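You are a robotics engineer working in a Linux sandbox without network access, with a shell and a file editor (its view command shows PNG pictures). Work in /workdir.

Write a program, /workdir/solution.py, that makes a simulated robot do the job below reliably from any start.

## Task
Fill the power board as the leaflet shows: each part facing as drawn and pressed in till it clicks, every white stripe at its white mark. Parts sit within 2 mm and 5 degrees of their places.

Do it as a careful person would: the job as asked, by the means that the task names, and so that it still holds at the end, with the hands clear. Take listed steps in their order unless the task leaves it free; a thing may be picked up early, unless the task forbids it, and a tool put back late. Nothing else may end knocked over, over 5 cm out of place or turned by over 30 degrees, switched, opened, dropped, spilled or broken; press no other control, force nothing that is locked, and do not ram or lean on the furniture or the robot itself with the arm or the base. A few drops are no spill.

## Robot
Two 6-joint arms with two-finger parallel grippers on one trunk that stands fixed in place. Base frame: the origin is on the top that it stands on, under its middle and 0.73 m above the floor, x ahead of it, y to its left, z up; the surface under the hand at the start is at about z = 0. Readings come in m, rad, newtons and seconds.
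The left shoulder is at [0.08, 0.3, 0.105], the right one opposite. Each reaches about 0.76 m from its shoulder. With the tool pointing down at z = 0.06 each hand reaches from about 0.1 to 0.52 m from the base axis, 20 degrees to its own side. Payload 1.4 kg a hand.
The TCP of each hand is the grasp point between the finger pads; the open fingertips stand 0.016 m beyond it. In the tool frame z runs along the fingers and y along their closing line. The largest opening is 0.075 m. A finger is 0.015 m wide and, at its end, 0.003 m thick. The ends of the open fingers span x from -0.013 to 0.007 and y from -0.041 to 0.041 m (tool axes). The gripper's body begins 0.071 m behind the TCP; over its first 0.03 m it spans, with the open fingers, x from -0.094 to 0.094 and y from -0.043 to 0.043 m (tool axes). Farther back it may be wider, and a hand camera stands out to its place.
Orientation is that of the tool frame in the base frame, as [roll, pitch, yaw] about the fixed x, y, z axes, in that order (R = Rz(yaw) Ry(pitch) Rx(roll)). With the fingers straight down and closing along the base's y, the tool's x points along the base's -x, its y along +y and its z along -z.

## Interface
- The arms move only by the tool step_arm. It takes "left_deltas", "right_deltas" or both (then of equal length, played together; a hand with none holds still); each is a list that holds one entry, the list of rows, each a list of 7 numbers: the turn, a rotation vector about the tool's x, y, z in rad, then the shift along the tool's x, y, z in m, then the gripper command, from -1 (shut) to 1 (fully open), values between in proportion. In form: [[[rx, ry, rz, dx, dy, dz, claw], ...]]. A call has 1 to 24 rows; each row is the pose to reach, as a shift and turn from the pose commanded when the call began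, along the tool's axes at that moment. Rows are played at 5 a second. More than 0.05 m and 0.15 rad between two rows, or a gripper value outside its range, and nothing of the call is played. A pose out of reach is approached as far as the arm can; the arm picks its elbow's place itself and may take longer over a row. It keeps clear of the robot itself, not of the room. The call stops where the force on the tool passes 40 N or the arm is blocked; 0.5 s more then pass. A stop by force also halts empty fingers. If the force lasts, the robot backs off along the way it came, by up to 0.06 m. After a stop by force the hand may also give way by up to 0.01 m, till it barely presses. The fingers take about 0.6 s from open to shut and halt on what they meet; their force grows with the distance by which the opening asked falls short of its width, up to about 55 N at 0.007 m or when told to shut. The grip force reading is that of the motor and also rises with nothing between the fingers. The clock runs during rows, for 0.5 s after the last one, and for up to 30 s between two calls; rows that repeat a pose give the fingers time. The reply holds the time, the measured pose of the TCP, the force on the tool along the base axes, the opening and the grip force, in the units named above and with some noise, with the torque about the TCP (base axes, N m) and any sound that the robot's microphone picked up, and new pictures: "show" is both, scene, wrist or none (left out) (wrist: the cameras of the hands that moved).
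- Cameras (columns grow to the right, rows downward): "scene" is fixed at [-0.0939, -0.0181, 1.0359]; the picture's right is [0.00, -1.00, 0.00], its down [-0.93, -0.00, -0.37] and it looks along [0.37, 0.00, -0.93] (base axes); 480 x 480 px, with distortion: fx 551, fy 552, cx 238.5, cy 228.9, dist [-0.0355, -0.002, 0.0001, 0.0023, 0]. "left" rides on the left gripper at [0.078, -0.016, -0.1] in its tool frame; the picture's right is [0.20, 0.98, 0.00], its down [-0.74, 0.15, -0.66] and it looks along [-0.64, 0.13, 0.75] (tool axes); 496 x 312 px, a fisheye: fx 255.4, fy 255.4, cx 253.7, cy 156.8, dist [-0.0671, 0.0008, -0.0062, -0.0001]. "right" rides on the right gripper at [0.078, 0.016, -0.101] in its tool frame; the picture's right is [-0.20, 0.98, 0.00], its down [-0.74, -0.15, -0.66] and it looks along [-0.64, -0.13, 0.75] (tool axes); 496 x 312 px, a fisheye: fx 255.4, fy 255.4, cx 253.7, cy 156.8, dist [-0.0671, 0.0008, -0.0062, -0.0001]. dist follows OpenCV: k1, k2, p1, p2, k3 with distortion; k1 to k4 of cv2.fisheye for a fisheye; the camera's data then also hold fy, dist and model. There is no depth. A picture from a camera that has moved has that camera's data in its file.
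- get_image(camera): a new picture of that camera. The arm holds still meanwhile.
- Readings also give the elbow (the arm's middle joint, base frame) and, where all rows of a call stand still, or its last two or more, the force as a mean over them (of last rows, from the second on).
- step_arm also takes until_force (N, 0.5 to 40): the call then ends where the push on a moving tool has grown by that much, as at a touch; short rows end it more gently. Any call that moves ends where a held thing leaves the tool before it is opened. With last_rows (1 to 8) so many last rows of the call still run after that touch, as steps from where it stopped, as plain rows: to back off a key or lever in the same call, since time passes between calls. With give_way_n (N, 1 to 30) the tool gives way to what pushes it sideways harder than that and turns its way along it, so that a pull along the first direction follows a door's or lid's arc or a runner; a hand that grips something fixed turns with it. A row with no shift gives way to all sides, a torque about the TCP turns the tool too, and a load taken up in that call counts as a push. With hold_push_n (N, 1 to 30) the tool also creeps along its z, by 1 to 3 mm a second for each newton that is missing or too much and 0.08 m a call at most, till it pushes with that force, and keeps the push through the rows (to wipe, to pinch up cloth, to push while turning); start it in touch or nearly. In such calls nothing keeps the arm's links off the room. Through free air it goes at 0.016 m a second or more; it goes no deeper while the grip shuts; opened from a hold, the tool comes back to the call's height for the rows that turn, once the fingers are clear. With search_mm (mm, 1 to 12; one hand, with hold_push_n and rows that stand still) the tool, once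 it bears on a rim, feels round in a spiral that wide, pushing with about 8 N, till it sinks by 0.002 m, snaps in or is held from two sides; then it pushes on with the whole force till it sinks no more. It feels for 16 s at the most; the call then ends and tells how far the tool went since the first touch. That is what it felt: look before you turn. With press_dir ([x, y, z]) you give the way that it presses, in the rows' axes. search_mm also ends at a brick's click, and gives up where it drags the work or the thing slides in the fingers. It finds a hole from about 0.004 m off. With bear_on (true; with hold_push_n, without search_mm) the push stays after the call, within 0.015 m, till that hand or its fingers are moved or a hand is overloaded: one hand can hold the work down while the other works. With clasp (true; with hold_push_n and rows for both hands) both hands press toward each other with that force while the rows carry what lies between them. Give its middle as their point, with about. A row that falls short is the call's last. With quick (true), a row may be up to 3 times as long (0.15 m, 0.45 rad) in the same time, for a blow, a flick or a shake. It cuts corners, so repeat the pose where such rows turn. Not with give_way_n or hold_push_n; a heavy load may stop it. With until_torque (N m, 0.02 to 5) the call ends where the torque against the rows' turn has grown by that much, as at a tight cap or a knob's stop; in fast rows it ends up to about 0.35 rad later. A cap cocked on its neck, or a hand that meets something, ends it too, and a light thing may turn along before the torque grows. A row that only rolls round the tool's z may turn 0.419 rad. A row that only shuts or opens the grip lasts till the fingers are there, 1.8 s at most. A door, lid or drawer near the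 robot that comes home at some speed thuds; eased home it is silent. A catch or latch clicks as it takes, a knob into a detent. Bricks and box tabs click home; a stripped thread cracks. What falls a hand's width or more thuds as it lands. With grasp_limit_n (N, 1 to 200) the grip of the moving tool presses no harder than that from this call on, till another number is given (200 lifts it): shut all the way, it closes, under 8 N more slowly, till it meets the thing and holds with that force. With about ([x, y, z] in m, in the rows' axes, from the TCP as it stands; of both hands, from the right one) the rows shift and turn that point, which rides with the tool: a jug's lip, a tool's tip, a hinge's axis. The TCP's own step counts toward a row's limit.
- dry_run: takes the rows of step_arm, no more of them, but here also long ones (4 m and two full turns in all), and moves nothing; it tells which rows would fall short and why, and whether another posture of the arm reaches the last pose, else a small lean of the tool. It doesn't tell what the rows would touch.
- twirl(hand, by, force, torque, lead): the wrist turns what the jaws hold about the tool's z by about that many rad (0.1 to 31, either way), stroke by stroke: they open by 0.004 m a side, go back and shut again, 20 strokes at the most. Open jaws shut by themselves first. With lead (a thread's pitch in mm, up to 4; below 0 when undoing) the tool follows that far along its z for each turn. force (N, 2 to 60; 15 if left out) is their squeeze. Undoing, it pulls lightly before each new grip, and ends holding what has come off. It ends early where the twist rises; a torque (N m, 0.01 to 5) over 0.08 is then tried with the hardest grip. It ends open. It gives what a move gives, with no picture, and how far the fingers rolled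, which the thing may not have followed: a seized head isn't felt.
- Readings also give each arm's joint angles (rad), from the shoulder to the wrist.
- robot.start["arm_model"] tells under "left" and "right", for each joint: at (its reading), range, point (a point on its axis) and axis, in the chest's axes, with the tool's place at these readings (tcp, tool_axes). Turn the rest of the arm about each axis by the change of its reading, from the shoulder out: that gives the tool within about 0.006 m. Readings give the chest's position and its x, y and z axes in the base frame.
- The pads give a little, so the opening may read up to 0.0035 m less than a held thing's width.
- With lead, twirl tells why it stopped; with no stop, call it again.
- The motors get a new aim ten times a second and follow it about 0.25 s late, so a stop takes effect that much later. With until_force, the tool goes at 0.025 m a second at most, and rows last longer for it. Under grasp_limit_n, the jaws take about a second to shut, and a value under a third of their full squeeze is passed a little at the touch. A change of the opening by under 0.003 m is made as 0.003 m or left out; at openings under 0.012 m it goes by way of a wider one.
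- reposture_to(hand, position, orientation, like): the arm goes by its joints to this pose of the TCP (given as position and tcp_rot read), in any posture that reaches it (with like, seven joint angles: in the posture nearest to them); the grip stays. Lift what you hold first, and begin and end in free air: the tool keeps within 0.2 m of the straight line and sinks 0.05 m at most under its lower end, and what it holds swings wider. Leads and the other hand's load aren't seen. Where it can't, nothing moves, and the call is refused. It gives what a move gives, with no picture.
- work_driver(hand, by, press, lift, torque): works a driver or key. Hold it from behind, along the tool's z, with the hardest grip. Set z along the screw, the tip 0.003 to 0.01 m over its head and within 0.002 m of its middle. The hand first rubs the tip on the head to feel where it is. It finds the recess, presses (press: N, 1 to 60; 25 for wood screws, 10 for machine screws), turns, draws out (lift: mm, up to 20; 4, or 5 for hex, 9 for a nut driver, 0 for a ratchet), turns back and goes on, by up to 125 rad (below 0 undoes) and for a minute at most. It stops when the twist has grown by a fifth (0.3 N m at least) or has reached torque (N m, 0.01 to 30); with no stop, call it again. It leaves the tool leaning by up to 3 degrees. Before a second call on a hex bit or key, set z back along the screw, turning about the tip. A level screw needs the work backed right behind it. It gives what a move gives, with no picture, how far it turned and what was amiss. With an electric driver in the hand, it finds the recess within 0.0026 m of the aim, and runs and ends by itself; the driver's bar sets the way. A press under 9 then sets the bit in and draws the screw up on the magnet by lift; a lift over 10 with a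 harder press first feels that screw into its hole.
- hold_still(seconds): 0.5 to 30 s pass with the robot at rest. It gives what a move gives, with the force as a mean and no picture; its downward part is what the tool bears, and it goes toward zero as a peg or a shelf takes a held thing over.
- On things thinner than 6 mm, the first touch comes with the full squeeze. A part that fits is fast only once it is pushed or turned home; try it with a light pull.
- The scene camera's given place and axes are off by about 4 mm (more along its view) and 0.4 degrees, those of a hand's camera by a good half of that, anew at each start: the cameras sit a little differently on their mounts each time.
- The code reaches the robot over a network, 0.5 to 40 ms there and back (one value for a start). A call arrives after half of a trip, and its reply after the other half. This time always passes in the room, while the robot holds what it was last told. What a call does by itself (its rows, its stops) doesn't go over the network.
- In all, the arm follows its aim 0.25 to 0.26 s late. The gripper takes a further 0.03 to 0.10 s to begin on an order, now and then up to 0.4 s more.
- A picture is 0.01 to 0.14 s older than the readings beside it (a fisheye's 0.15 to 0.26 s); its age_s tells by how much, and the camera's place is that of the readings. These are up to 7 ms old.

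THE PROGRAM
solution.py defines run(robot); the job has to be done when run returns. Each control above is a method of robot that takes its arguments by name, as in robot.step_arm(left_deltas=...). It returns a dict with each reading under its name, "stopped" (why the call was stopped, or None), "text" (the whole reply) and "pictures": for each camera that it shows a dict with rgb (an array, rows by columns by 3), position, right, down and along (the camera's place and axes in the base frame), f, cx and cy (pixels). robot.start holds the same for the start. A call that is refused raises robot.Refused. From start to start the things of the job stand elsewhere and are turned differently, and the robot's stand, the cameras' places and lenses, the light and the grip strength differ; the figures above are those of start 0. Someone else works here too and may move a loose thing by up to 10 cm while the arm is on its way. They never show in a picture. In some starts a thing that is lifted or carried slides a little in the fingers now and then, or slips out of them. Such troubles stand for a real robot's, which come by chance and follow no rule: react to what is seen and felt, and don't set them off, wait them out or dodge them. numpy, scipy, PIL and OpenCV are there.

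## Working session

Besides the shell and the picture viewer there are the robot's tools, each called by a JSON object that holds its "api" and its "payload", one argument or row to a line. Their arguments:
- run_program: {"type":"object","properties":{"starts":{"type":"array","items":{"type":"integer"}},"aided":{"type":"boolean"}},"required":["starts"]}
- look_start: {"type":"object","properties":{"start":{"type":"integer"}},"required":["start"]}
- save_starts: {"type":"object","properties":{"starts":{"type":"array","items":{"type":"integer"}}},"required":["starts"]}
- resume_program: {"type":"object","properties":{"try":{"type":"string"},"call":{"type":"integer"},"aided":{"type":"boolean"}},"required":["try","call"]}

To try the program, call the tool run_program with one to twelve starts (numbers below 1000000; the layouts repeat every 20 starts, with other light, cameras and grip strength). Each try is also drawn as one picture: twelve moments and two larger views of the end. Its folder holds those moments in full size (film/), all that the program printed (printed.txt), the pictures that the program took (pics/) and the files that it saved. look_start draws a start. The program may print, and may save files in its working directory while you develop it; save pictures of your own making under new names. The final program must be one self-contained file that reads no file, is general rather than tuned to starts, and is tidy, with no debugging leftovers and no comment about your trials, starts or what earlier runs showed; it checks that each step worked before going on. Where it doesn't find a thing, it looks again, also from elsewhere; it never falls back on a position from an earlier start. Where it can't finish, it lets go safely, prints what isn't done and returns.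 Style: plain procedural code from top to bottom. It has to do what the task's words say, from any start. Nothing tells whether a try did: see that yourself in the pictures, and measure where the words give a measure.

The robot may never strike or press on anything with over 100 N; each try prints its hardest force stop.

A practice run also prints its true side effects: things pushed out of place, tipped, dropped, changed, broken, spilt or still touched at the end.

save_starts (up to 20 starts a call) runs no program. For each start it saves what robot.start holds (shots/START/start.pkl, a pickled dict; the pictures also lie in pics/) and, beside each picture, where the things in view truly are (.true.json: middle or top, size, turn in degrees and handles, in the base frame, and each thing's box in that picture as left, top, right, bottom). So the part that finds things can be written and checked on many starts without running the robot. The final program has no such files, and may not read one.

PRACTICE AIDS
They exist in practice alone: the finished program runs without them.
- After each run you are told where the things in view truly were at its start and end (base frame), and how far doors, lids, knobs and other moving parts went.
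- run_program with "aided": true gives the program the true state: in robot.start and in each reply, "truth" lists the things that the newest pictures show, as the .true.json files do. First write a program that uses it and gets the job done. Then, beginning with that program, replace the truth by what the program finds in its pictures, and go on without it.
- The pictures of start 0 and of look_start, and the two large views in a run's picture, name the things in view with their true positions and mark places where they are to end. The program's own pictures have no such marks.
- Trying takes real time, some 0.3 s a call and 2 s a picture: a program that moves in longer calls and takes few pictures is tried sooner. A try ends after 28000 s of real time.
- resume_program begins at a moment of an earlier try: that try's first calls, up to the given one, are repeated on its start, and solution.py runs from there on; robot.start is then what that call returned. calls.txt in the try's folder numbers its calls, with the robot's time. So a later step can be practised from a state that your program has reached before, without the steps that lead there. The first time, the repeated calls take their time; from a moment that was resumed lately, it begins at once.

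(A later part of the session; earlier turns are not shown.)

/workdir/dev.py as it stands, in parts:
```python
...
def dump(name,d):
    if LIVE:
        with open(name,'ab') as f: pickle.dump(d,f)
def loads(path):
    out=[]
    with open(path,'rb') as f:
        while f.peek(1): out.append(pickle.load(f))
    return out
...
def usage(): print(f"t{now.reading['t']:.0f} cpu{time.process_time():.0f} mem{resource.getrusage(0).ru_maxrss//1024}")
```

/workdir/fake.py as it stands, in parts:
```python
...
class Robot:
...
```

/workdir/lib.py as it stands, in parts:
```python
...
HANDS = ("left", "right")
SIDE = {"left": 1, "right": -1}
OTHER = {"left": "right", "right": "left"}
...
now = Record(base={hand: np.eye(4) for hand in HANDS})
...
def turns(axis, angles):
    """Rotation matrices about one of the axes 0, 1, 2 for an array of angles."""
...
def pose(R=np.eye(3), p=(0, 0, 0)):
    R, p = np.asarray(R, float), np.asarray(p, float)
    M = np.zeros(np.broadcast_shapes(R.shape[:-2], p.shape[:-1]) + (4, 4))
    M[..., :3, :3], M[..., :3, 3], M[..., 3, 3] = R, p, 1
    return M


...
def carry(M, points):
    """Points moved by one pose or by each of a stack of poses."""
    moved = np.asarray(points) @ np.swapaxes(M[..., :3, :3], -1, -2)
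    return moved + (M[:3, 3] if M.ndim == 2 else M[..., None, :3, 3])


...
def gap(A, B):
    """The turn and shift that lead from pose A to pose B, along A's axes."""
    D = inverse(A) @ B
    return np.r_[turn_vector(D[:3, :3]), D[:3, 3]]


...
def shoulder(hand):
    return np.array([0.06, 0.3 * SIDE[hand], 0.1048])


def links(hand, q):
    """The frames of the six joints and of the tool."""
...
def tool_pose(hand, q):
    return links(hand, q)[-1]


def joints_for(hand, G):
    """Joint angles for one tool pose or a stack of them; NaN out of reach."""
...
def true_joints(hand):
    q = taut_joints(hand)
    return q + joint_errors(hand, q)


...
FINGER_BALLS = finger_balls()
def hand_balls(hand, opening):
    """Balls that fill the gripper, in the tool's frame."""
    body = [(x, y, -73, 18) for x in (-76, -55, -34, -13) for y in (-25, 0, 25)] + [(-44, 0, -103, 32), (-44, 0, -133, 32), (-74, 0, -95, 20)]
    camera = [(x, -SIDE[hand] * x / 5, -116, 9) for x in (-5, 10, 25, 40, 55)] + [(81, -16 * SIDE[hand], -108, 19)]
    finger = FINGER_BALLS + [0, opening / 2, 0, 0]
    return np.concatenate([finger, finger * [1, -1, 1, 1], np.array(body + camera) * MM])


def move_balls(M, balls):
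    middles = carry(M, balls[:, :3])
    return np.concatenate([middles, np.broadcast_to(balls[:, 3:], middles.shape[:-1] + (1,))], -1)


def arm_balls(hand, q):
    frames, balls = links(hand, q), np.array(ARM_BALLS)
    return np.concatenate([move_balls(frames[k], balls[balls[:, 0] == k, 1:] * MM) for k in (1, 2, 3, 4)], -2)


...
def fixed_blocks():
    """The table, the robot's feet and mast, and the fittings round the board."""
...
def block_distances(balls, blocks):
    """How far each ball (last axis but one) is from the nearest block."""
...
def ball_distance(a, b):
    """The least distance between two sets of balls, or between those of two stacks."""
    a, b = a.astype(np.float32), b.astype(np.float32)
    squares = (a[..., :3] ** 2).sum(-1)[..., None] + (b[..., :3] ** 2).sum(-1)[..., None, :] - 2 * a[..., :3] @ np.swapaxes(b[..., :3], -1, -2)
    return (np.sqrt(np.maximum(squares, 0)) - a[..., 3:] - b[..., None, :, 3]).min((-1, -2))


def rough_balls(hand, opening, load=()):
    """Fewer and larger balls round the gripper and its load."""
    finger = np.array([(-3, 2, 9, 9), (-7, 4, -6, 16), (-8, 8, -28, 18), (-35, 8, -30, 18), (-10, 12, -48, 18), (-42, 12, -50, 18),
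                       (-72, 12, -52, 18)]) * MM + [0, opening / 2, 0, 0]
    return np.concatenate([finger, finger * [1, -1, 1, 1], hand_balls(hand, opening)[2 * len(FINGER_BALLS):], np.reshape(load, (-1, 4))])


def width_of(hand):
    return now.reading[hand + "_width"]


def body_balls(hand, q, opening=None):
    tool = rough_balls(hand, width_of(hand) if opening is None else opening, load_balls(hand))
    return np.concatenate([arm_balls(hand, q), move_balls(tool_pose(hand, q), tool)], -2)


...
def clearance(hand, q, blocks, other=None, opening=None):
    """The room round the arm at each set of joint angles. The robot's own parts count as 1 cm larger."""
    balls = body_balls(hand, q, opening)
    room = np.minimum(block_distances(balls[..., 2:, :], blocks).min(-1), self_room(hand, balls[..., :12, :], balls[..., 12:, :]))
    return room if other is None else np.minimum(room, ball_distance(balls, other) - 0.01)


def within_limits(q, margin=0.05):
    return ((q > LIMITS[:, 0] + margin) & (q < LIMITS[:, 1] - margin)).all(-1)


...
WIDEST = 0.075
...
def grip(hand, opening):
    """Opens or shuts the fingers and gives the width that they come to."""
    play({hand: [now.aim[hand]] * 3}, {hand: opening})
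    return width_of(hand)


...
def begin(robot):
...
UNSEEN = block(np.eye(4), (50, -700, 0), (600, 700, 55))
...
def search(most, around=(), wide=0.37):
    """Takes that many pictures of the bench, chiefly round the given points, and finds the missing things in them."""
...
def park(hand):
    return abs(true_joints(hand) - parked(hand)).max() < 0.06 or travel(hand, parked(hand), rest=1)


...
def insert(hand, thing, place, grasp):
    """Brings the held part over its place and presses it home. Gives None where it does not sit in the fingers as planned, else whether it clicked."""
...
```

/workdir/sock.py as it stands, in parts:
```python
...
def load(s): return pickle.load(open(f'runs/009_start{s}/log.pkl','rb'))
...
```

```bash
cd /workdir && cat dry.py; python - <<'EOF'
import pickle
for s in (1,2):
    D=pickle.load(open(f'runs/013_start{s}/dry.pkl','rb')); print(type(D),len(D)); 
    for d in D[:3]: print(str(d)[:700])
EOF
grep -h "would meet" runs/0{19,20}*/trace.txt | cut -c1-330 | head -30 | sed -E "s/out of reach.*\(row/(row/" | cut -c1-220
```

```text
from lib import *
import pickle,re,fake
np.set_printoptions(precision=2,suppress=True,linewidth=200)
begin(fake.Robot(0)); now.base={h:np.eye(4) for h in HANDS}
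def data():
    for f in ('013_start1','013_start2'):
        pos=[];neg=[]
        for h,Gs,t in pickle.load(open(f'runs/{f}/dry.pkl','rb')):
            if t.startswith('REF'): continue
            m=re.search(r'short: row ([\d, ]+)\(row (\d+): ([^;]*);',t); bad=[int(x)-1 for x in m[1].split(',')] if m else []
            pos+=[G for i,G in enumerate(Gs) if i not in bad and i>0]
            if m and 'body' in m[3] and bad[0]>=2: neg.append(Gs[bad[0]])
        yield h,np.array(pos),np.array(neg)
def parts(h,G):
    q=joints_for(h,G); b=body_balls(h,q,.0375); B=fixed_blocks()
    return np.stack([block_distances(b[:,2:],B[1:2]).min(1),block_distances(b[:,2:],B[2:3]).min(1),block_distances(b[:,2:],B[3:7:2]).min(1),block_distances(b[:,2:],B[4:7:2]).min(1),self_room(h,b[:,:12],b[:,12:])],-1)*1000,q
if __name__=='__main__':
  for h,pos,neg in data():
    pos=pos[within_limits(joints_for(h,pos),0)]
    P,_=parts(h,pos); N,q=parts(h,neg); print(h,len(pos),len(neg),'pos pct',np.percentile(P,[0,.3,1,3],axis=0).round().T.tolist())
    for n,G,qq in sorted(zip(N.round().tolist(),neg,q),key=lambda a:-min(a[0]))[:22]: print('  ',n,(G[:3,3]*1000).round(),qq)
<class 'list'> 330
('left', array([[[-5.55830017e-01, -7.07051142e-01,  4.37186087e-01,
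          2.41949972e-01],
        [-6.89467374e-01,  6.85909276e-01,  2.32729900e-01,
          4.65535990e-01],
        [-4.64421934e-01, -1.72067279e-01, -8.68737658e-01,
          1.42774520e-01],
        [ 0.00000000e+00,  0.00000000e+00,  0.00000000e+00,
          1.00000000e+00]],

       [[-2.65332853e-02, -8.89942976e-01,  4.55299334e-01,
          1.83546487e-01],
        [-8.75640163e-01,  2.40406969e-01,  4.18878018e-01,
          5.10370957e-01],
        [-4.82234683e-01, -3.87564173e-01, -7.85648600e-01,
          7.16239419e-02],
        [ 0.00000000e+00,  0.00000000e+00,  0.00000000e+00,
          1.00000000
('left', array([[[-5.07215958e-01,  7.24059712e-01,  4.67407217e-01,
          2.50659913e-01],
        [ 7.66279989e-01,  6.27093881e-01, -1.39886536e-01,
          2.84948868e-01],
        [-3.94394411e-01,  2.87212113e-01, -8.72904491e-01,
          1.60563541e-01],
        [ 0.00000000e+00,  0.00000000e+00,  0.00000000e+00,
          1.00000000e+00]],

       [[ 5.78680010e-01,  7.55274484e-01,  3.07717242e-01,
          2.00966370e-01],
        [ 8.02822653e-01, -4.61131484e-01, -3.77933251e-01,
          1.49196713e-01],
        [-1.43545233e-01,  4.65744790e-01, -8.73199036e-01,
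          1.07201985e-01],
        [ 0.00000000e+00,  0.00000000e+00,  0.00000000e+00,
          1.00000000
('left', array([[[-8.53771626e-01, -4.71471241e-01,  2.20882051e-01,
          2.82465259e-01],
        [-5.03799762e-01,  8.55163611e-01, -1.21987698e-01,
          1.63387346e-01],
        [-1.31376601e-01, -2.15429960e-01, -9.67641525e-01,
          2.00014642e-01],
        [ 0.00000000e+00,  0.00000000e+00,  0.00000000e+00,
          1.00000000e+00]],

       [[-7.43761132e-01, -6.45934568e-01,  1.72011372e-01,
          2.64577062e-01],
        [-6.59753023e-01,  6.68003129e-01, -3.44235047e-01,
         -9.39263318e-02],
        [ 1.07449182e-01, -3.69513671e-01, -9.22992048e-01,
          1.86104187e-01],
        [ 0.00000000e+00,  0.00000000e+00,  0.00000000e+00,
          1.00000000
<class 'list'> 330
('right', array([[[ 0.26182323,  0.96423145, -0.04130748,  0.19336189],
        [ 0.95910924, -0.26472302, -0.10015578, -0.10740916],
        [-0.10750839, -0.01339527, -0.99411393,  0.15258525],
        [ 0.        ,  0.        ,  0.        ,  1.        ]],

       [[ 0.96955405, -0.23765615, -0.0590297 ,  0.08637032],
        [-0.21548684, -0.94253264,  0.25533831,  0.2058827 ],
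        [-0.11632014, -0.23484417, -0.9650481 ,  0.09124541],
        [ 0.        ,  0.        ,  0.        ,  1.        ]],

       [[ 0.96955405, -0.23765615, -0.0590297 ,  0.08637032],
        [-0.21548684, -0.94253264,  0.25533831,  0.2058827 ],
        [-0.11632014, -0.23484417, -0.9650481 ,  0.05124541],
    
('right', array([[[-0.91589421,  0.39539245,  0.06930087,  0.22708473],
        [ 0.39088359,  0.91775758, -0.07022134, -0.16472006],
        [-0.09136639, -0.03722675, -0.99512127,  0.14184001],
        [ 0.        ,  0.        ,  0.        ,  1.        ]],

       [[-0.85692511,  0.48508074, -0.17428721,  0.153816  ],
        [ 0.49567959,  0.86826211, -0.02055834,  0.09126089],
        [ 0.14135453, -0.10400757, -0.98448023,  0.06975493],
        [ 0.        ,  0.        ,  0.        ,  1.        ]],

       [[-0.85692511,  0.48508074, -0.17428721,  0.153816  ],
        [ 0.49567959,  0.86826211, -0.02055834,  0.09126089],
        [ 0.14135453, -0.10400757, -0.98448023,  0.02975493],
    
('right', array([[[-0.55736648,  0.82090369, -0.12433721,  0.17154013],
        [ 0.82788166,  0.53815542, -0.15811613, -0.39537122],
        [-0.06288537, -0.19106513, -0.9795609 ,  0.14432714],
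        [ 0.        ,  0.        ,  0.        ,  1.        ]],

       [[ 0.12413051,  0.86566277, -0.48499442,  0.04272681],
        [ 0.99211749, -0.0998231 ,  0.0757512 , -0.37004141],
        [ 0.01716135, -0.49057448, -0.87123026,  0.07472917],
        [ 0.        ,  0.        ,  0.        ,  1.        ]],

       [[ 0.12413051,  0.86566277, -0.48499442,  0.04272681],
        [ 0.99211749, -0.0998231 ,  0.0757512 , -0.37004141],
        [ 0.01716135, -0.49057448, -0.87123026,  0.03472917],
    
    871.0 follow/glide (row 1: the arm would meet the robot's body; short by 0.006 m and 0.017 rad)",'stops so far: 2'] l p[115.7,-134.5,19.1] e[0,0,0,0,0,0] f[-0.3,-0.7,0.9] w67.8
    296.4 follow/glide (row 1: the arm would meet the robot's body; short by 0.005 m and 0.035 rad)"] r p[148.2,-305.2,28.4] e[0,0,0,0,0,0] f[1.8,1.9,0.7] w45.9
    323.5 follow/glide (row 5: the arm would meet the robot's body; short by 0.005 m and 0.0 rad)"] r p[135.8,-342.3,50.0] e[0,0,0,0,0,0] f[0.5,-0.2,1.7] w0.0
    324.3 follow/settle (row 1: the arm would meet the robot's body; short by 0.007 m and 0.017 rad)"] r p[136.1,-342.6,49.4] e[0,0,0,0,0,0] f[1.0,-0.4,1.3] w0.0
    325.0 follow/drag (row 1: the arm would meet the robot's body; short by 0.007 m and 0.017 rad)"] r p[136.1,-342.6,49.3] e[0,0,0,0,0,0] f[-0.1,0.4,0.6] w0.0
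    495.8 follow/glide (row 1: the arm would meet the other arm; short by 0.018 m and 0.035 rad)'] r p[160.3,273.8,105.3] e[0,0,0,0,0,0] f[1.4,4.4,1.9] w48.6
    496.5 follow/settle (row 1: the arm would meet the other arm; short by 0.029 m and 0.035 rad)'] r p[160.4,274.1,105.2] e[0,0,0,0,0,0] f[2.1,4.6,2.0] w48.6
    498.1 follow/glide (row 1: the arm would meet the other arm; short by 0.025 m and 0.035 rad)'] r p[160.3,274.0,104.9] e[0,0,0,0,0,0] f[2.0,4.6,2.4] w48.6
    498.8 follow/settle (row 1: the arm would meet the other arm; short by 0.027 m and 0.035 rad)'] r p[160.3,274.0,104.8] e[0,0,0,0,0,0] f[1.7,3.6,2.9] w48.6
    499.5 follow/glide (row 1: the arm would meet the other arm; short by 0.024 m and 0.035 rad)'] r p[160.2,274.0,104.8] e[0,0,0,0,0,0] f[1.8,3.0,2.1] w48.6
    520.6 follow/travel (row 3: the arm would meet the robot's body; short by 0.004 m and 0.07 rad)"] l p[162.3,301.5,76.5] e[0,0,0,0,0,0] f[2.4,-0.6,0.5] w48.6
    522.2 follow/travel (row 2: the arm would meet the robot's body; short by 0.003 m and 0.052 rad)"] l p[161.8,301.7,76.4] e[0,0,0,0,0,0] f[3.0,0.1,0.4] w48.6
    523.9 follow/travel (row 2: the arm would meet the robot's body; short by 0.004 m and 0.052 rad)"] l p[162.0,301.3,76.3] e[0,0,0,0,0,0] f[2.1,-0.6,0.1] w48.6
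    525.6 follow/travel (row 2: the arm would meet the robot's body; short by 0.004 m and 0.035 rad)"] l p[161.4,301.2,76.0] e[0,0,0,0,0,0] f[3.3,0.2,0.1] w48.6
    527.0 follow/travel (row 1: the arm would meet the robot's body; short by 0.003 m and 0.017 rad)"] l p[161.4,301.0,76.0] e[0,0,0,0,0,0] f[1.7,-0.3,0.5] w48.6
    528.7 follow/travel (row 2: the arm would meet the robot's body; short by 0.004 m and 0.035 rad)"] l p[161.4,300.8,76.0] e[0,0,0,0,0,0] f[1.8,-0.3,0.9] w48.6
    534.3 follow/travel (row 9: the arm would meet the robot's body; short by 0.006 m and 0.07 rad)"] l p[162.6,301.0,78.5] e[0,0,0,0,0,0] f[2.4,0.1,-0.8] w48.6
    536.0 follow/travel (row 2: the arm would meet the robot's body; short by 0.004 m and 0.035 rad)"] l p[162.2,301.0,77.8] e[0,0,0,0,0,0] f[1.1,0.5,0.9] w48.6
    541.1 follow/glide (row 2: the arm would meet the robot's body; short by 0.007 m and 0.035 rad)"] l p[160.8,301.9,73.1] e[0,0,0,0,0,0] f[2.9,0.3,0.6] w48.6
    541.8 follow/settle (row 1: the arm would meet the robot's body; short by 0.013 m and 0.017 rad)"] l p[161.0,302.0,72.9] e[0,0,0,0,0,0] f[2.6,-0.3,0.1] w48.6
    543.8 follow/glide (row 1: the arm would meet the robot's body; short by 0.007 m and 0.035 rad)"] l p[160.9,302.1,72.9] e[0,0,0,0,0,0] f[2.3,0.1,0.2] w48.6
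    544.5 follow/settle (row 1: the arm would meet the robot's body; short by 0.013 m and 0.017 rad)"] l p[160.9,302.1,72.9] e[0,0,0,0,0,0] f[1.5,-0.9,0.5] w48.6
    545.2 follow/glide (row 1: the arm would meet the robot's body; short by 0.007 m and 0.035 rad)"] l p[160.9,302.1,72.9] e[0,0,0,0,0,0] f[2.9,-0.5,0.1] w48.6
    582.5 follow/travel (row 5: the arm would meet the robot's body; short by 0.007 m and 0.052 rad)"] l p[163.2,301.6,73.1] e[0,0,0,0,0,0] f[0.0,0.4,0.3] w48.5
    584.0 follow/travel (row 1: the arm would meet the robot's body; short by 0.005 m and 0.035 rad)"] l p[163.3,301.6,73.2] e[0,0,0,0,0,0] f[1.2,1.5,1.4] w48.5
    585.4 follow/travel (row 1: the arm would meet the robot's body; short by 0.004 m and 0.035 rad)"] l p[163.3,301.6,73.0] e[0,0,0,0,0,0] f[0.9,1.1,1.5] w48.5
    587.1 follow/travel (row 2: the arm would meet the robot's body; short by 0.005 m and 0.052 rad)"] l p[163.3,301.1,73.2] e[0,0,0,0,0,0] f[-0.3,0.9,1.7] w48.5
    588.5 follow/travel (row 1: the arm would meet the robot's body; short by 0.004 m and 0.035 rad)"] l p[163.1,301.1,73.0] e[0,0,0,0,0,0] f[0.6,0.4,0.7] w48.5
    590.0 follow/travel (row 1: the arm would meet the robot's body; short by 0.004 m and 0.035 rad)"] l p[163.1,300.9,73.0] e[0,0,0,0,0,0] f[0.4,0.2,0.6] w48.5
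    595.6 follow/travel (row 9: the arm would meet the robot's body; short by 0.007 m and 0.087 rad)"] l p[162.5,300.9,73.6] e[0,0,0,0,0,0] f[2.8,-0.3,0.1] w48.5
```

```bash
cd /workdir && python dry.py 2>&1 | cut -c1-150 | head -50; python - <<'EOF'
import pickle
D=pickle.load(open(f'runs/013_start1/dry.pkl','rb'))
for d in D[:4]: print(len(d[1]),d[2][:500])
EOF
```

```text
left 5700 87 pos pct [[8.0, 24.0, 38.0, 50.0], [-60.0, -33.0, -18.0, 5.0], [-13.0, 16.0, 27.0, 40.0], [-17.0, -1.0, 7.0, 18.0], [-15.0, -2.0, 7.0, 24.
   [50.0, 50.0, 32.0, 50.0, 63.0] [110. 489.  30.] [-1.8  -0.6   2.74  0.68  1.27  1.44]
   [32.0, 32.0, 50.0, 50.0, 157.0] [177. -30.  21.] [ 1.44  0.01  2.43  0.09  1.77 -1.19]
   [50.0, 50.0, 30.0, 50.0, 63.0] [ 37. 467.  38.] [-1.77 -0.68  2.63  0.97  1.25 -1.81]
   [50.0, 50.0, 26.0, 46.0, 57.0] [ 30. 470.  26.] [-1.43 -0.72  2.73  0.79  2.14  1.36]
   [50.0, 50.0, 24.0, 30.0, 58.0] [114. 175.  54.] [ 0.68 -0.27  2.41  1.35  0.95 -1.85]
   [50.0, 50.0, 35.0, 50.0, 22.0] [129. 444.  74.] [-2.09 -0.04  2.52  1.13  0.72  0.24]
   [50.0, 50.0, 50.0, 22.0, 59.0] [ 78. 448. 106.] [-1.98 -1.14  2.59  1.12  1.36  1.26]
   [50.0, 50.0, 50.0, 20.0, 34.0] [ 52. 417. 108.] [-1.3  -0.82  2.39  1.29  1.61 -0.81]
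   [50.0, 50.0, 20.0, 50.0, 79.0] [ 68. 455.  28.] [-1.72 -0.35  2.49  1.1   1.13 -1.76]
   [50.0, 50.0, 19.0, 23.0, 60.0] [110. 175.  43.] [ 0.81 -0.55  2.55  1.08  1.04 -1.15]
   [50.0, 50.0, 17.0, 31.0, 185.0] [ 120. -187.   45.] [1.3  0.76 1.14 0.99 1.36 0.97]
   [50.0, 50.0, 16.0, 50.0, 74.0] [110. 452.  19.] [-1.34 -0.48  2.59  0.9   1.24 -1.36]
   [50.0, 50.0, 15.0, 28.0, 56.0] [143. 152.  15.] [ 0.93 -0.7   2.74  0.78  1.19 -1.48]
   [50.0, 50.0, 14.0, 22.0, 80.0] [113. 499.   5.] [-1.34 -0.52  2.74  0.4   1.43 -0.37]
   [33.0, 14.0, 50.0, 50.0, 152.0] [129. -24.  24.] [ 1.52 -0.08  2.48  0.03  1.88 -0.02]
   [50.0, 50.0, 28.0, 50.0, 14.0] [ 56. 434.  64.] [-1.22  0.07  2.2   1.32  1.79 -0.3 ]
   [50.0, 50.0, 40.0, 13.0, 58.0] [193. 230.  32.] [ 0.81 -0.61  2.63  1.04  1.6  -1.73]
   [50.0, 50.0, 12.0, 19.0, 42.0] [108. 424.  48.] [-1.41 -0.54  2.51  1.26  1.65  1.96]
   [50.0, 50.0, 43.0, 19.0, 10.0] [  7. 455.  35.] [-1.36  0.01  2.36  1.02  2.14  0.14]
   [50.0, 19.0, 9.0, 35.0, 187.0] [  69. -160.   32.] [ 1.51  0.63  1.35  0.95  1.21 -1.2 ]
   [50.0, 46.0, 27.0, 9.0, 218.0] [  73. -216.   79.] [1.41 0.41 1.78 0.19 1.41 1.36]
   [50.0, 50.0, 9.0, 48.0, 54.0] [132. 187.  30.] [ 0.81 -0.04  2.33  1.18  1.2  -1.02]
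right 5271 74 pos pct [[0.0, 19.0, 31.0, 50.0], [-57.0, -41.0, -19.0, 5.0], [-4.0, 13.0, 25.0, 40.0], [-24.0, 0.0, 7.0, 17.0], [-17.0, -6.0, 6.0, 22.0
   [50.0, 50.0, 46.0, 50.0, 84.0] [ 107. -543.   83.] [-1.9  -0.46  2.6   0.39  0.67 -0.31]
   [50.0, 50.0, 41.0, 50.0, 164.0] [ 79. 143.  66.] [1.29 0.77 1.12 1.32 1.16 1.32]
   [50.0, 50.0, 32.0, 36.0, 62.0] [  58. -160.   69.] [ 1.47 -0.8   2.54  1.13  1.73  1.34]
   [50.0, 50.0, 30.0, 50.0, 32.0] [  82. -430.   58.] [-1.43  0.12  2.15  1.33  1.63  0.32]
   [50.0, 50.0, 30.0, 37.0, 64.0] [  58. -470.   15.] [-1.41 -0.67  2.74  0.68  1.94  0.86]
   [50.0, 50.0, 28.0, 50.0, 76.0] [ 111. -436.   57.] [-1.47 -0.07  2.25  1.24  1.52  0.73]
   [50.0, 50.0, 27.0, 50.0, 216.0] [125. 186.  59.] [ 1.34  0.3   2.19 -0.49  1.24 -0.22]
   [50.0, 39.0, 30.0, 26.0, 45.0] [  92. -475.   43.] [-1.65 -1.    2.81  0.8   1.57  1.56]
   [50.0, 50.0, 22.0, 25.0, 50.0] [ 150. -136.   19.] [ 1.16 -0.8   2.81  0.72  1.92  1.81]
   [50.0, 50.0, 47.0, 20.0, 56.0] [  35. -500.   28.] [-1.84 -0.53  2.64  0.55  1.42  0.07]
   [50.0, 50.0, 50.0, 20.0, 47.0] [ 195. -344.   27.] [-0.05 -0.88  2.75  0.91  2.02  1.11]
   [50.0, 50.0, 19.0, 35.0, 56.0] [  26. -437.   55.] [-1.2  -0.7   2.62  1.05  1.85 -0.99]
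   [50.0, 50.0, 34.0, 18.0, 41.0] [  94. -134.   56.] [ 1.   -1.07  2.78  0.92  0.95 -1.64]
   [29.0, 37.0, 18.0, 50.0, 205.0] [  2. 149.   7.] [1.44 0.59 1.75 0.61 1.06 1.9 ]
   [50.0, 50.0, 12.0, 43.0, 64.0] [ 109. -437.   40.] [-0.58  0.1   2.35  1.2   1.91 -0.85]
   [50.0, 50.0, 11.0, 50.0, 90.0] [  68. -446.    8.] [-2.07  0.25  2.33  1.09  1.28  0.77]
   [50.0, 50.0, 50.0, 11.0, 54.0] [ 269. -339.  117.] [ 0.1  -0.87  2.56  0.65  1.97  0.13]
   [20.0, 35.0, 49.0, 10.0, 46.0] [ 56. -80.  39.] [ 1.8  -1.06  2.99  0.35  1.59 -1.37]
   [10.0, 11.0, 50.0, 50.0, 125.0] [ 82. -21.  17.] [ 1.52 -0.23  2.54  0.28  1.8   0.75]
   [50.0, 50.0, 50.0, 10.0, 20.0] [ 121. -366.   98.] [-1.31 -0.23  2.28  1.46  1.39  0.29]
   [50.0, 50.0, 36.0, 12.0, 8.0] [ 135. -429.   49.] [-0.66 -0.34  2.44  1.02  1.81 -0.41]
   [50.0, 50.0, 8.0, 50.0, 48.0] [  61. -430.   43.] [-1.03  0.04  2.34  1.23  1.79 -0.76]
24 every row is in reach
24 every row is in reach
24 every row is in reach
24 left hand would fall short: row 8, 9, 10, 11, 12, 13, 14, 15, 16, 17, 18, 19, 20, 21, 22, 23, 24 (row 8: the arm would meet the robot's body; short by 0.036 m and 0.209 rad; no clear posture reaches the last pose from here; it does with the tool turned by [-0.349, 0.209, -0.332] rad about the base axes)
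```

```bash
cd /workdir && cp solution.py drv.py && cat > solution.py <<'EOF'
import sys; sys.path.insert(0,'/workdir')
from dev import *
START=int(os.getcwd().split('start')[-1])
def run(robot):
    begin(robot); rng=np.random.default_rng(START); now.unseen=[UNSEEN]
    for h in HANDS: park(h); grip(h,.045 if START%2 else 0)
    n=0
    while n<650:
        h=HANDS[rng.integers(2)]; o=OTHER[h]; u=rng.random(); own=u<.7
        c=shoulder(h) if own else shoulder(o) if u<.9 else np.zeros(3)
        a=rng.uniform(-1.7,1.7) if own else rng.uniform(-.3,1.6)*SIDE[h]; out=np.array([np.cos(a),np.sin(a),0])
        R=turns(0,rng.uniform(-.8,.8) if own else rng.uniform(-1.2,1.2))@turns(1,rng.uniform(-.8,.9))@np.diag([-1,1,-1])@turns(2,rng.uniform(0,7))
        r=np.arange(.3,.03,-.004); G=pose(np.tile(R,(len(r),1,1)),c*[1,1,0]+r[:,None]*out+rng.choice([.017,.025,.04,.07,.1])*Z); q=joints_for(h,G); ok=within_limits(q,.03)
        if not ok.any(): continue
        room=clearance(h,np.nan_to_num(q),fixed_blocks()[1:7],body_balls(o,true_joints(o)),width_of(h)); k=np.flatnonzero(room<-.02)
        k=min(k[0] if len(k) else 99,np.flatnonzero(ok)[-1]); 
        if k<19 or not ok[k-18:k+1].all() or room[k-18]<.025 or room[k]>.015: continue
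        Q=np.r_[np.linspace(now.aim[h],q[k-18],6)[1:],q[k-18:k+1]]
        if (clearance(h,Q[:5],fixed_blocks()[1:7],body_balls(o,true_joints(o)))<.02).any(): continue
        rows=[gap(tool_pose(h,now.aim[h]),M).tolist()+[2*now.opening[h]/WIDEST-1] for M in tool_pose(h,Q)]
        try: t=robot.dry_run(**{h+'_deltas':[rows]})['text']
        except robot.Refused as e: t='REF'+str(e)
        dump('dry.pkl',(h,Q,now.aim[o],width_of(h),t)); n+=1
    usage()
EOF
```

```text
(no output)
```

{"api": "run_program", "payload": {
  "starts": [4,7],
  "aided": true
}}

```text
start 4: the program ran to its end; ended at 26 s after 656 calls; force stops 0; side effects: none; picture: runs/021_start4/film.png
truly, at the start (base frame, m): striped capacitor middle [0.389, 0.51, 0.018], turned 89.0 degrees; striped capacitor middle [0.45, 0.336, 0.017], turned -37.0 degrees; striped capacitor middle [0.166, 0.146, 0.018], turned -113.0 degrees; board relay middle [0.349, 0.288, 0.017], turned 81.0 degrees; board relay middle [0.227, 0.506, 0.008], turned -9.0 degrees; ring choke middle [0.182, 0.295, 0.014], turned 29.0 degrees; finned rectifier middle [0.249, -0.142, 0.016], turned -126.0 degrees; board transformer middle [0.071, -0.124, 0.022], turned 62.0 degrees; terminal block middle [0.151, -0.039, 0.008], turned 176.0 degrees; cartridge fuse middle [0.156, 0.056, 0.005], turned 13.0 degrees; cartridge fuse middle [0.409, -0.176, 0.005], turned -22.0 degrees; control card middle [0.432, 0.058, 0.006], turned 121.0 degrees; fan housing middle [0.31, -0.255, 0.021], turned -90.0 degrees; pink parts pad middle [0.298, 0.361, 0.006], turned -88.0 degrees; fan rotor middle [0.345, -0.415, 0.012], turned -90.0 degrees; cooling fan leaflet middle [0.574, -0.42, 0.133], turned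 -90.0 degrees
truly, at the end (base frame, m): striped capacitor middle [0.389, 0.51, 0.018], turned 89.0 degrees; striped capacitor middle [0.45, 0.336, 0.017], turned -37.0 degrees; striped capacitor middle [0.166, 0.146, 0.018], turned -113.0 degrees; board relay middle [0.349, 0.288, 0.017], turned 81.0 degrees; board relay middle [0.227, 0.506, 0.008], turned -9.0 degrees; ring choke middle [0.182, 0.295, 0.014], turned 29.0 degrees; finned rectifier middle [0.249, -0.142, 0.016], turned -126.0 degrees; board transformer middle [0.071, -0.124, 0.022], turned 62.0 degrees; terminal block middle [0.151, -0.039, 0.008], turned 176.0 degrees; cartridge fuse middle [0.156, 0.056, 0.005], turned 13.0 degrees; cartridge fuse middle [0.409, -0.176, 0.005], turned -22.0 degrees; control card middle [0.432, 0.058, 0.006], turned 121.0 degrees; fan rotor middle [0.345, -0.415, 0.012], turned -90.0 degrees; pink parts pad middle [0.298, 0.361, 0.006], turned -88.0 degrees; shaft cap middle [0.22, -0.44, 0.006], turned -90.0 degrees; gas nozzle middle [0.31, 0.55, 0.039], turned -90.0 degrees
t8 cpu15 mem97

start 7: the program ran to its end; ended at 47 s after 656 calls; force stops 0; side effects: none; picture: runs/021_start7/film.png
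truly, at the start (base frame, m): striped capacitor middle [0.429, 0.21, 0.018], turned -15.0 degrees; striped capacitor middle [0.253, 0.058, 0.018], turned -98.0 degrees; striped capacitor middle [0.201, 0.033, 0.018], turned -114.0 degrees; board relay middle [0.471, -0.011, 0.008], turned 9.0 degrees; board relay middle [0.184, 0.163, 0.008], turned -83.0 degrees; ring choke middle [0.349, 0.208, 0.008], turned -89.0 degrees; finned rectifier middle [0.478, -0.091, 0.013], turned 121.0 degrees; board transformer middle [0.242, -0.07, 0.022], turned 28.0 degrees; terminal block middle [0.461, -0.396, 0.008], turned -51.0 degrees; cartridge fuse middle [0.473, -0.16, 0.005], turned -133.0 degrees; cartridge fuse middle [0.154, -0.228, 0.005], turned 118.0 degrees; control card middle [0.438, -0.283, 0.018], turned 21.0 degrees; gas nozzle middle [0.36, 0.3, 0.039], turned -90.0 degrees; grey parts pad middle [0.337, -0.297, 0.011], turned -90.0 degrees; copper contact tip middle [0.26, 0.355, 0.021], turned -90.0 degrees; contact tip rack middle [0.26, 0.355, 0.006], turned -90.0 degrees
truly, at the end (base frame, m): striped capacitor middle [0.429, 0.21, 0.018], turned -15.0 degrees; striped capacitor middle [0.253, 0.058, 0.018], turned -98.0 degrees; striped capacitor middle [0.201, 0.033, 0.018], turned -114.0 degrees; board relay middle [0.471, -0.011, 0.008], turned 9.0 degrees; ring choke middle [0.349, 0.208, 0.008], turned -89.0 degrees; finned rectifier middle [0.478, -0.091, 0.013], turned 121.0 degrees; board transformer middle [0.242, -0.07, 0.022], turned 28.0 degrees; terminal block middle [0.461, -0.396, 0.008], turned -51.0 degrees; cartridge fuse middle [0.473, -0.16, 0.005], turned -133.0 degrees; cartridge fuse middle [0.154, -0.228, 0.005],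 turned 118.0 degrees; control card middle [0.438, -0.283, 0.018], turned 21.0 degrees; copper contact tip middle [0.26, 0.355, 0.021], turned -90.0 degrees; push rivet middle [0.24, -0.472, 0.014], turned -90.0 degrees; contact tip rack middle [0.26, 0.355, 0.006], turned -90.0 degrees; gas diffuser middle [0.26, 0.5, 0.011], turned -90.0 degrees; fan housing middle [0.36, -0.505, 0.021], turned -90.0 degrees
t8 cpu15 mem97
```

```bash
cd /workdir; cp drv.py solution.py; cat > dry2.py <<'EOF'
from dev import *
import re,fake,collections
begin(fake.Robot(0)); now.base={h:np.eye(4) for h in HANDS}
B=[];OK=[];why=collections.Counter()
for s in (4,7):
    for h,Q,qo,w,t in loads(f'runs/021_start{s}/dry.pkl'):
        m=re.search(r'short: row ([\d, ]+)\(row (\d+): ([^;]*);(?: short by ([\d.]+) m and ([\d.]+) rad)?',t)
        if not m: why[t[:30]]+=1; OK+=[(h,q,qo,w) for q in Q[5:]] if 'every' in t else []; continue
        k=int(m[2])-1; why[m[3],k>6]+=1
        if k>6: OK+=[(h,q,qo,w) for q in Q[5:k]]
        if k>6 and 'meet' in m[3]: B.append((h,Q[k],qo,w,m[3][-8:],float(m[4] or 0),float(m[5] or 0)))
if __name__=='__main__':
  print(why)
  F=fixed_blocks(); rows=[]
  for h,q,qo,w,k,d,a in B:
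    G=tool_pose(h,q); hb=move_balls(G,hand_balls(h,w)); nf=2*len(FINGER_BALLS); arm=arm_balls(h,q); groups=dict(fing=hb[:nf],body=hb[nf:nf+15],cam=hb[nf+15:],wrist=arm[9:]); o=OTHER[h]; io=(0,2)[h=='left']
    D={}
    for n,b in groups.items():
        for m,bl in dict(plate=F[3+io:4+io],post=F[4+io:5+io],oplate=F[5-io:6-io],opost=F[6-io:7-io],mast=F[1:3]).items(): D[n,m]=block_distances(b,bl)[...].min()
        D[n,'upper']=ball_distance(b,arm[:4]); D[n,'oarm']=ball_distance(b,arm_balls(o,qo))
    best=min(D,key=D.get); rows.append((best,k,D[best],d,a))
  G=collections.defaultdict(list)
  for b,k,D,d,a in rows: G[b,k].append(D*1000)
  for k in sorted(G): print(k,len(G[k]),np.percentile(G[k],[0,10,50,90,100]).round())
  print(np.percentile([r[3] for r in rows],[10,50,90]),np.percentile([r[4] for r in rows],[10,50,90]))
EOF
python dry2.py
```

```text
Counter({("the arm would meet the robot's body", True): 1039, 'every row is in reach': 145, ('the arm would meet the other arm', True): 66, ('joint 6 at its end (1 is at the shoulder)', False): 23, ("the arm would meet the robot's body", False): 16, ('joint 4 at its end (1 is at the shoulder)', False): 8, ("the arm can't take that pose from this posture", False): 3})
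(('body', 'mast'), "t's body") 3 [-20. -20. -19.  -9.  -6.]
(('body', 'oarm'), 'ther arm') 1 [-8. -8. -8. -8. -8.]
(('body', 'opost'), "t's body") 4 [-8. -8. -5.  3.  5.]
(('body', 'opost'), 'ther arm') 12 [-19. -15.  -3.   9.  11.]
(('body', 'plate'), "t's body") 4 [-12.  -7.   8.  21.  25.]
(('body', 'post'), "t's body") 234 [-17. -11.  -3.  10.  28.]
(('cam', 'mast'), "t's body") 11 [-17. -17.  -7.   5.  12.]
(('cam', 'oarm'), 'ther arm') 2 [-7. -6. -3.  0.  1.]
(('cam', 'opost'), "t's body") 2 [-21. -21. -19. -17. -17.]
(('cam', 'opost'), 'ther arm') 5 [-12.  -9.  -2.   0.   1.]
(('cam', 'plate'), "t's body") 1 [4. 4. 4. 4. 4.]
(('cam', 'post'), "t's body") 222 [-21. -13.  -1.  12.  22.]
(('cam', 'upper'), "t's body") 95 [-13.  -9.  -2.   6.  19.]
(('fing', 'mast'), "t's body") 38 [-16. -11.  -2.   9.  21.]
(('fing', 'oarm'), 'ther arm') 2 [-8. -7. -5. -2. -2.]
(('fing', 'oplate'), "t's body") 10 [-14. -11.   9.  20.  21.]
(('fing', 'opost'), "t's body") 18 [-18. -17.  -5.  11.  15.]
(('fing', 'opost'), 'ther arm') 39 [-14. -12.  -6.  -1.  11.]
(('fing', 'plate'), "t's body") 79 [-15. -11.   2.  31.  35.]
(('fing', 'post'), "t's body") 294 [-24. -17.  -5.   8.  28.]
(('wrist', 'mast'), "t's body") 8 [-21. -21. -12.  -2.   4.]
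(('wrist', 'oarm'), 'ther arm') 5 [-5. -4.  1.  8. 10.]
(('wrist', 'post'), "t's body") 16 [-14. -14.   2.  24.  28.]
[0.003 0.005 0.007] [0. 0. 0.]
```

```bash
cd /workdir && cat > /tmp/df.py <<'EOF'
from dry2 import *
from scipy.optimize import least_squares
def prep(S):
    # mirrored into the left arm's picture
    G=[];U=[];W=[];A=[]
    for h,q,qo,w,*_ in S:
        L=links('left',q); G.append(L[-1]); U.append(L[1]); W.append(w); A.append(L[4])
    return np.array(G),np.array(U),np.array(W),np.array(A)
Bd=prep([b for b in B]); rng=np.random.default_rng(0); Od=prep([OK[i] for i in rng.choice(len(OK),2500,False)])
def seg(p,a,b):
    t=np.clip(((p-a)*(b-a)).sum(-1)/((b-a)**2).sum(-1),0,1); return np.linalg.norm(p-a-t[...,None]*(b-a),axis=-1)
def boxd(p,c,half):
    o=abs(p-c)-half; return np.linalg.norm(np.maximum(o,0),axis=-1)+np.minimum(o.max(-1),0)
h0=np.array([(-3,3,10,8),(-10,8,-15,16),(-10,15,-45,20),(-45,12,-40,20),(-75,20,-60,20),(-75,25,-78,20),(-10,25,-73,20),(81,-16,-108,19),(-44,0,-110,35),(40,-8,-116,10)],float)
fy=np.array([1,1,1,1,1,0,0,0,0,0]); sym=np.array([1,1,1,1,1,1,1,0,0,0])
p0=np.r_[h0.ravel(), 60,40,100,22, 62,47,140, 40,0, 25,45,25]
def dist(p,D,parts=False):
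    G,U,W,A=D; hb=p[:40].reshape(10,4); c=np.tile(hb[:,:3],(len(G),1,1)); c[:,:,1]+=fy*W[:,None]*500
    c=np.concatenate([c,(c*[1,-1,1])[:,sym>0]],1); r=np.r_[hb[:,3],hb[sym>0,3]]
    P=c@G[:,:3,:3].transpose(0,2,1)+G[:,None,:3,3]*1000; px,hx,hy,top,cx,cr,ct,ur,ux,mr,br,bt=p[40:]
    Pa=P.copy(); Pa[...,1]=abs(Pa[...,1])
    def cyl(P,x,y,r,t): o=np.stack([np.hypot(P[...,0]-x,P[...,1]-y)-r,P[...,2]-t],-1); return np.linalg.norm(np.maximum(o,0),axis=-1)+np.minimum(o.max(-1),0)
    a=(carry(U,np.array([[ux*MM,0,0],[ux*MM,0,.264]]))*1000)
    d=np.stack([boxd(Pa,[px,300,0],[hx,hy,top]),cyl(Pa,cx,300,cr,ct),seg(P,a[:,:1],a[:,1:])-ur,cyl(P,0,0,mr,900),cyl(P,0,0,br,bt)],-1)-r[:,None]
    return d if parts else d.min((1,2))
def res(p): return np.r_[dist(p,Bd)+2,np.minimum(dist(p,Od)-1,0),(p-p0)*.15]
s=least_squares(res,p0,loss='soft_l1',f_scale=2,max_nfev=60); p=s.x
print(p[:40].reshape(10,4).round().tolist(),p[40:].round()); d=dist(p,Bd); print('boundary',np.percentile(d,[0,1,10,50,90,97,99,100]).round(1),'ok',np.percentile(dist(p,Od),[0,1,5]).round(1))
D=dist(p,Bd,True); k=D.min(1).argmin(1); print([(i,(k==i).sum(),np.percentile(d[k==i],[5,50,95]).round()) for i in range(5) if (k==i).any()])
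print(np.bincount(D.min(2).argmin(1)))
EOF
time PYTHONPATH=.:$PYTHONPATH python /tmp/df.py
```

```text
[[-4.0, -0.0, 5.0, 16.0], [1.0, 2.0, -15.0, 20.0], [-0.0, 18.0, -57.0, 19.0], [-44.0, 3.0, -39.0, 26.0], [-81.0, 17.0, -59.0, 23.0], [-73.0, 18.0, -82.0, 37.0], [-10.0, 29.0, -82.0, 27.0], [85.0, -20.0, -117.0, 22.0], [-46.0, -1.0, -150.0, 42.0], [31.0, 3.0, -122.0, 7.0]] [ 51.  38.  92.  58.  54.  45. 132.  34.   2.   6.  42.  54.]
boundary [-19.5 -13.6  -7.3  -1.6   4.1  10.2  14.7  34.5] ok [-15.2  -4.4   0.6]
[(0, np.int64(256), array([-12.,  -1.,   8.])), (1, np.int64(163), array([-10.,  -1.,  13.])), (2, np.int64(627), array([-8., -2.,  3.])), (3, np.int64(14), array([-9.,  7., 24.])), (4, np.int64(45), array([-9., -2.,  5.]))]
[ 88  68  76  22  18  24 114 307  13   7  81  50  63  26  31  42  75]
real	1m33.153s
user	1m37.477s
sys	0m0.144s
```

```bash
cd /workdir && sed -n 1,75p src/20_calib.py; cat > /tmp/df.py <<'EOF'
from dry2 import *
from scipy.optimize import least_squares
def prep(S):
    G=[];U=[];W=[];A=[]
    for h,q,qo,w,*_ in S:
        L=links('left',q); G.append(L[-1]); U.append(L[1]); W.append(w); A.append(L[0])
    return np.array(G),np.array(U),np.array(W),np.array(A)
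own=lambda S:[b for b in S if tool_pose('left',b[1])[1,3]>.1]
Bd=prep(own(B)); rng=np.random.default_rng(0); OK=own(OK); Od=prep([OK[i] for i in rng.choice(len(OK),1500,False)])
def boxd(p,c,half):
    o=abs(p-c)-half; return np.linalg.norm(np.maximum(o,0),axis=-1)+np.minimum(o.max(-1),0)
hb=np.array([rough_balls('left',w)*1000 for w in Bd[2]]),np.array([rough_balls('left',w)*1000 for w in Od[2]])
# groups: fingers 0-13, body 14-25, wrist 26-28, stalk 29-33, camera 34
grp=np.array([0,1,2,3,4,5,6]*2+[7]*3+[8]*3+[9]*3+[10]*3+[11,11,12]+[13]*5+[14])
p0=np.r_[np.zeros(15), 40,100,22,  .95,.02, 67, 0,36,36,140,5,  0,30,35,5]
def dist(p,D,H,parts=False):
    G,U,W,A=D; P=H[...,:3]@G[:,:3,:3].transpose(0,2,1)+G[:,None,:3,3]*1000; r=H[...,3]+p[grp]
    hx,hy,top,sy,sx,t2,cx,ax,ay,at,ar,ux,uhx,uhy,ur=p[15:]
    L=P-[60,300,0]; x,y,z=abs(L[...,0]),abs(L[...,1]),L[...,2]
    o=np.stack([np.maximum(x-hx,((x-hx)*np.cos(sx)+(z-top)*np.sin(sx))),np.maximum.reduce([y-hy,(y-hy)*np.cos(sy)+(z-top)*np.sin(sy),z-t2])],-1); roof=np.linalg.norm(np.maximum(o,0),axis=-1)+np.minimum(o.max(-1),0)
    loc=lambda F:(P-F[:,None,:3,3]*1000)@F[:,:3,:3]
    d=np.stack([roof,boxd(loc(A),[cx,0,(at+60)/2-105],np.array([ax,ay,(at-60)/2])-ar)-ar,boxd(loc(U),[ux,0,132],np.array([uhx,uhy,160])-ur)-ur],-1)-r[...,None]
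    return d if parts else d.min((1,2))
sc=np.ones(len(p0)); sc[18:20]=40
def res(p): return np.r_[dist(p,Bd,hb[0])+2,np.minimum(dist(p,Od,hb[1])-1,0),(p-p0)*.1*sc]
s=least_squares(res,p0,loss='soft_l1',f_scale=2,max_nfev=40,x_scale=1/sc); p=s.x
print(p[:15].round(),p[15:].round(2)); d=dist(p,Bd,hb[0]); print('boundary',np.percentile(d,[0,1,10,50,90,97,99,100]).round(1),'ok',np.percentile(dist(p,Od,hb[1]),[0,1,5]).round(1))
D=dist(p,Bd,hb[0],True); k=D.min(1).argmin(1); print([(i,(k==i).sum(),np.percentile(d[k==i],[5,50,95]).round()) for i in range(5) if (k==i).any()])
print(np.bincount(grp[D.min(2).argmin(1)]))
EOF
time PYTHONPATH=.:$PYTHONPATH python /tmp/df.py
```

```text
# ---------------------------------------------------------------- self-calibration on the board's print
# now.errors: the board's x, y, z and heading; then for each arm six joint offsets, six errors of the camera's mount,
# four of sag and six of the arm's foot.

ARM_ERRORS = {"left": slice(4, 26), "right": slice(26, 48)}
BACKLASH = np.array([0.003, 0.0013, 0.0005, 0.0005, 0.0014, 0.001])
READING_NOISE = np.diag([0.0018] * 3 + [0.0005] * 3) ** 2
USUAL_TORQUES = np.array([7.5, 5.3, 0.4, 0])
MASSES = [(1, 1.3, (0, 0, 0.13)), (2, 0.9, (0.12, 0, 0.05)), (3, 0.45, (0.06, 0, 0.03)), (4, 0.4, (0.03, 0, 0)), (5, 0.7, (0.015, 0, 0.08))]


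def usual_errors():
    """The mean and the covariance of now.errors before anything is seen."""
    mean = [[0, 0.007, 0.005, 0, 0, 0] + [0] * 6 + [0.0005, 0, 0.006, 0.006] + [0.0045 * SIDE[hand], -0.015, 0, 0, 0, -0.001] for hand in HANDS]
    arm = np.diag([0.008, 0.009, 0.009, 0.04, 0.035, 0.045] + [0.004] * 3 + [0.002] * 3 + [0.001, 0.0015, 0.003, 0.004]
                  + [0.003, 0.005, 0.002, 0.003, 0.003, 0.002])
    arm[19, 3] = 0.009
    root = block_diag(np.diag([0.012, 0.012, 0.0003, 0.03]), arm, arm)
    return np.r_[0.34, 0, BOARD_TOP, 0, np.ravel(mean)], root @ root.T


def set_errors(errors):
    now.errors = errors
    now.base = {hand: shift(shoulder(hand)) @ nudge(errors[ARM_ERRORS[hand]][16:]) @ shift(-shoulder(hand)) for hand in HANDS}


def board_pose():
    return pose(turn(now.errors[3] * Z), now.errors[:3])


def weight_torques(hand, q):
    """The torques that the arm's weight puts on its second to fifth joint."""
    frames = links(hand, q)
    axes = [frames[1][:3, 1], frames[2][:3, 1], frames[3][:3, 1], SIDE[hand] * frames[4][:3, 2]]
    moments = np.cumsum([9.81 * mass * carry(frames[k], middle) for k, mass, middle in MASSES[::-1]], 0)[::-1]
    weights = np.cumsum([9.81 * mass for _, mass, _ in MASSES[::-1]])[::-1]
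    arms = [moments[j] - weights[j] * frames[j + 1][:3, 3] for j in range(4)]
    return np.array([a[1] * r[0] - a[0] * r[1] for a, r in zip(axes, arms)])


def joint_errors(hand, q):
    """True less read joint angles."""
    errors = now.errors[ARM_ERRORS[hand]]
    return errors[:6] + np.r_[0, errors[12:16] * (weight_torques(hand, q) - USUAL_TORQUES), 0]


def camera_mount(hand):
    return now.mount[hand] @ nudge(now.errors[ARM_ERRORS[hand]][6:12])


def read_tool(hand):
    return pose(Rotation.from_euler("xyz", now.reading[hand + "_tcp_rot"]).as_matrix(), now.reading[hand + "_position"])


def read_joints(hand):
    """The joint angles, refined by the tool's pose, which is read more finely."""
    q = np.array(now.reading[hand + "_joint angles"])[[0, 1, 3, 4, 5, 6]]
    G, sharpness = tool_pose(hand, q), np.array([1, 1, 1, 6, 6, 6])
    J = jacobian(hand, q, G) * sharpness[:, None]
    return q + np.linalg.solve(J.T @ J + np.eye(6), J.T @ (sharpness * gap(G, now.base[hand] @ read_tool(hand))))


def taut_joints(hand):
    """The read joint angles less the play that the motors have taken up."""
    q = read_joints(hand)
    return q - BACKLASH * np.clip((now.aim[hand] - q) / 0.004, -1, 1)


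def true_joints(hand):
    q = taut_joints(hand)
    return q + joint_errors(hand, q)


[18.  3. 12.  8. 16. 11. 15. 20.  5.  0. 20. 16.  0. 13. 19.] [ 26.76  85.62  46.     1.97  -0.92  38.8    5.64  42.45  35.72 140.48  40.98  -4.9   25.1   10.08   5.8 ]
boundary [-14.3 -10.5  -7.   -1.7   2.9   4.9   8.5  80.5] ok [-10.3  -3.5   0.5]
[(0, np.int64(233), array([-9., -1.,  5.])), (1, np.int64(430), array([-8., -2.,  3.])), (2, np.int64(285), array([-8., -2.,  5.]))]
[127   1  70  15 125   8  30  42   0   0 208  21   0   5 296]
real	0m38.220s
user	0m41.282s
sys	0m0.104s
```

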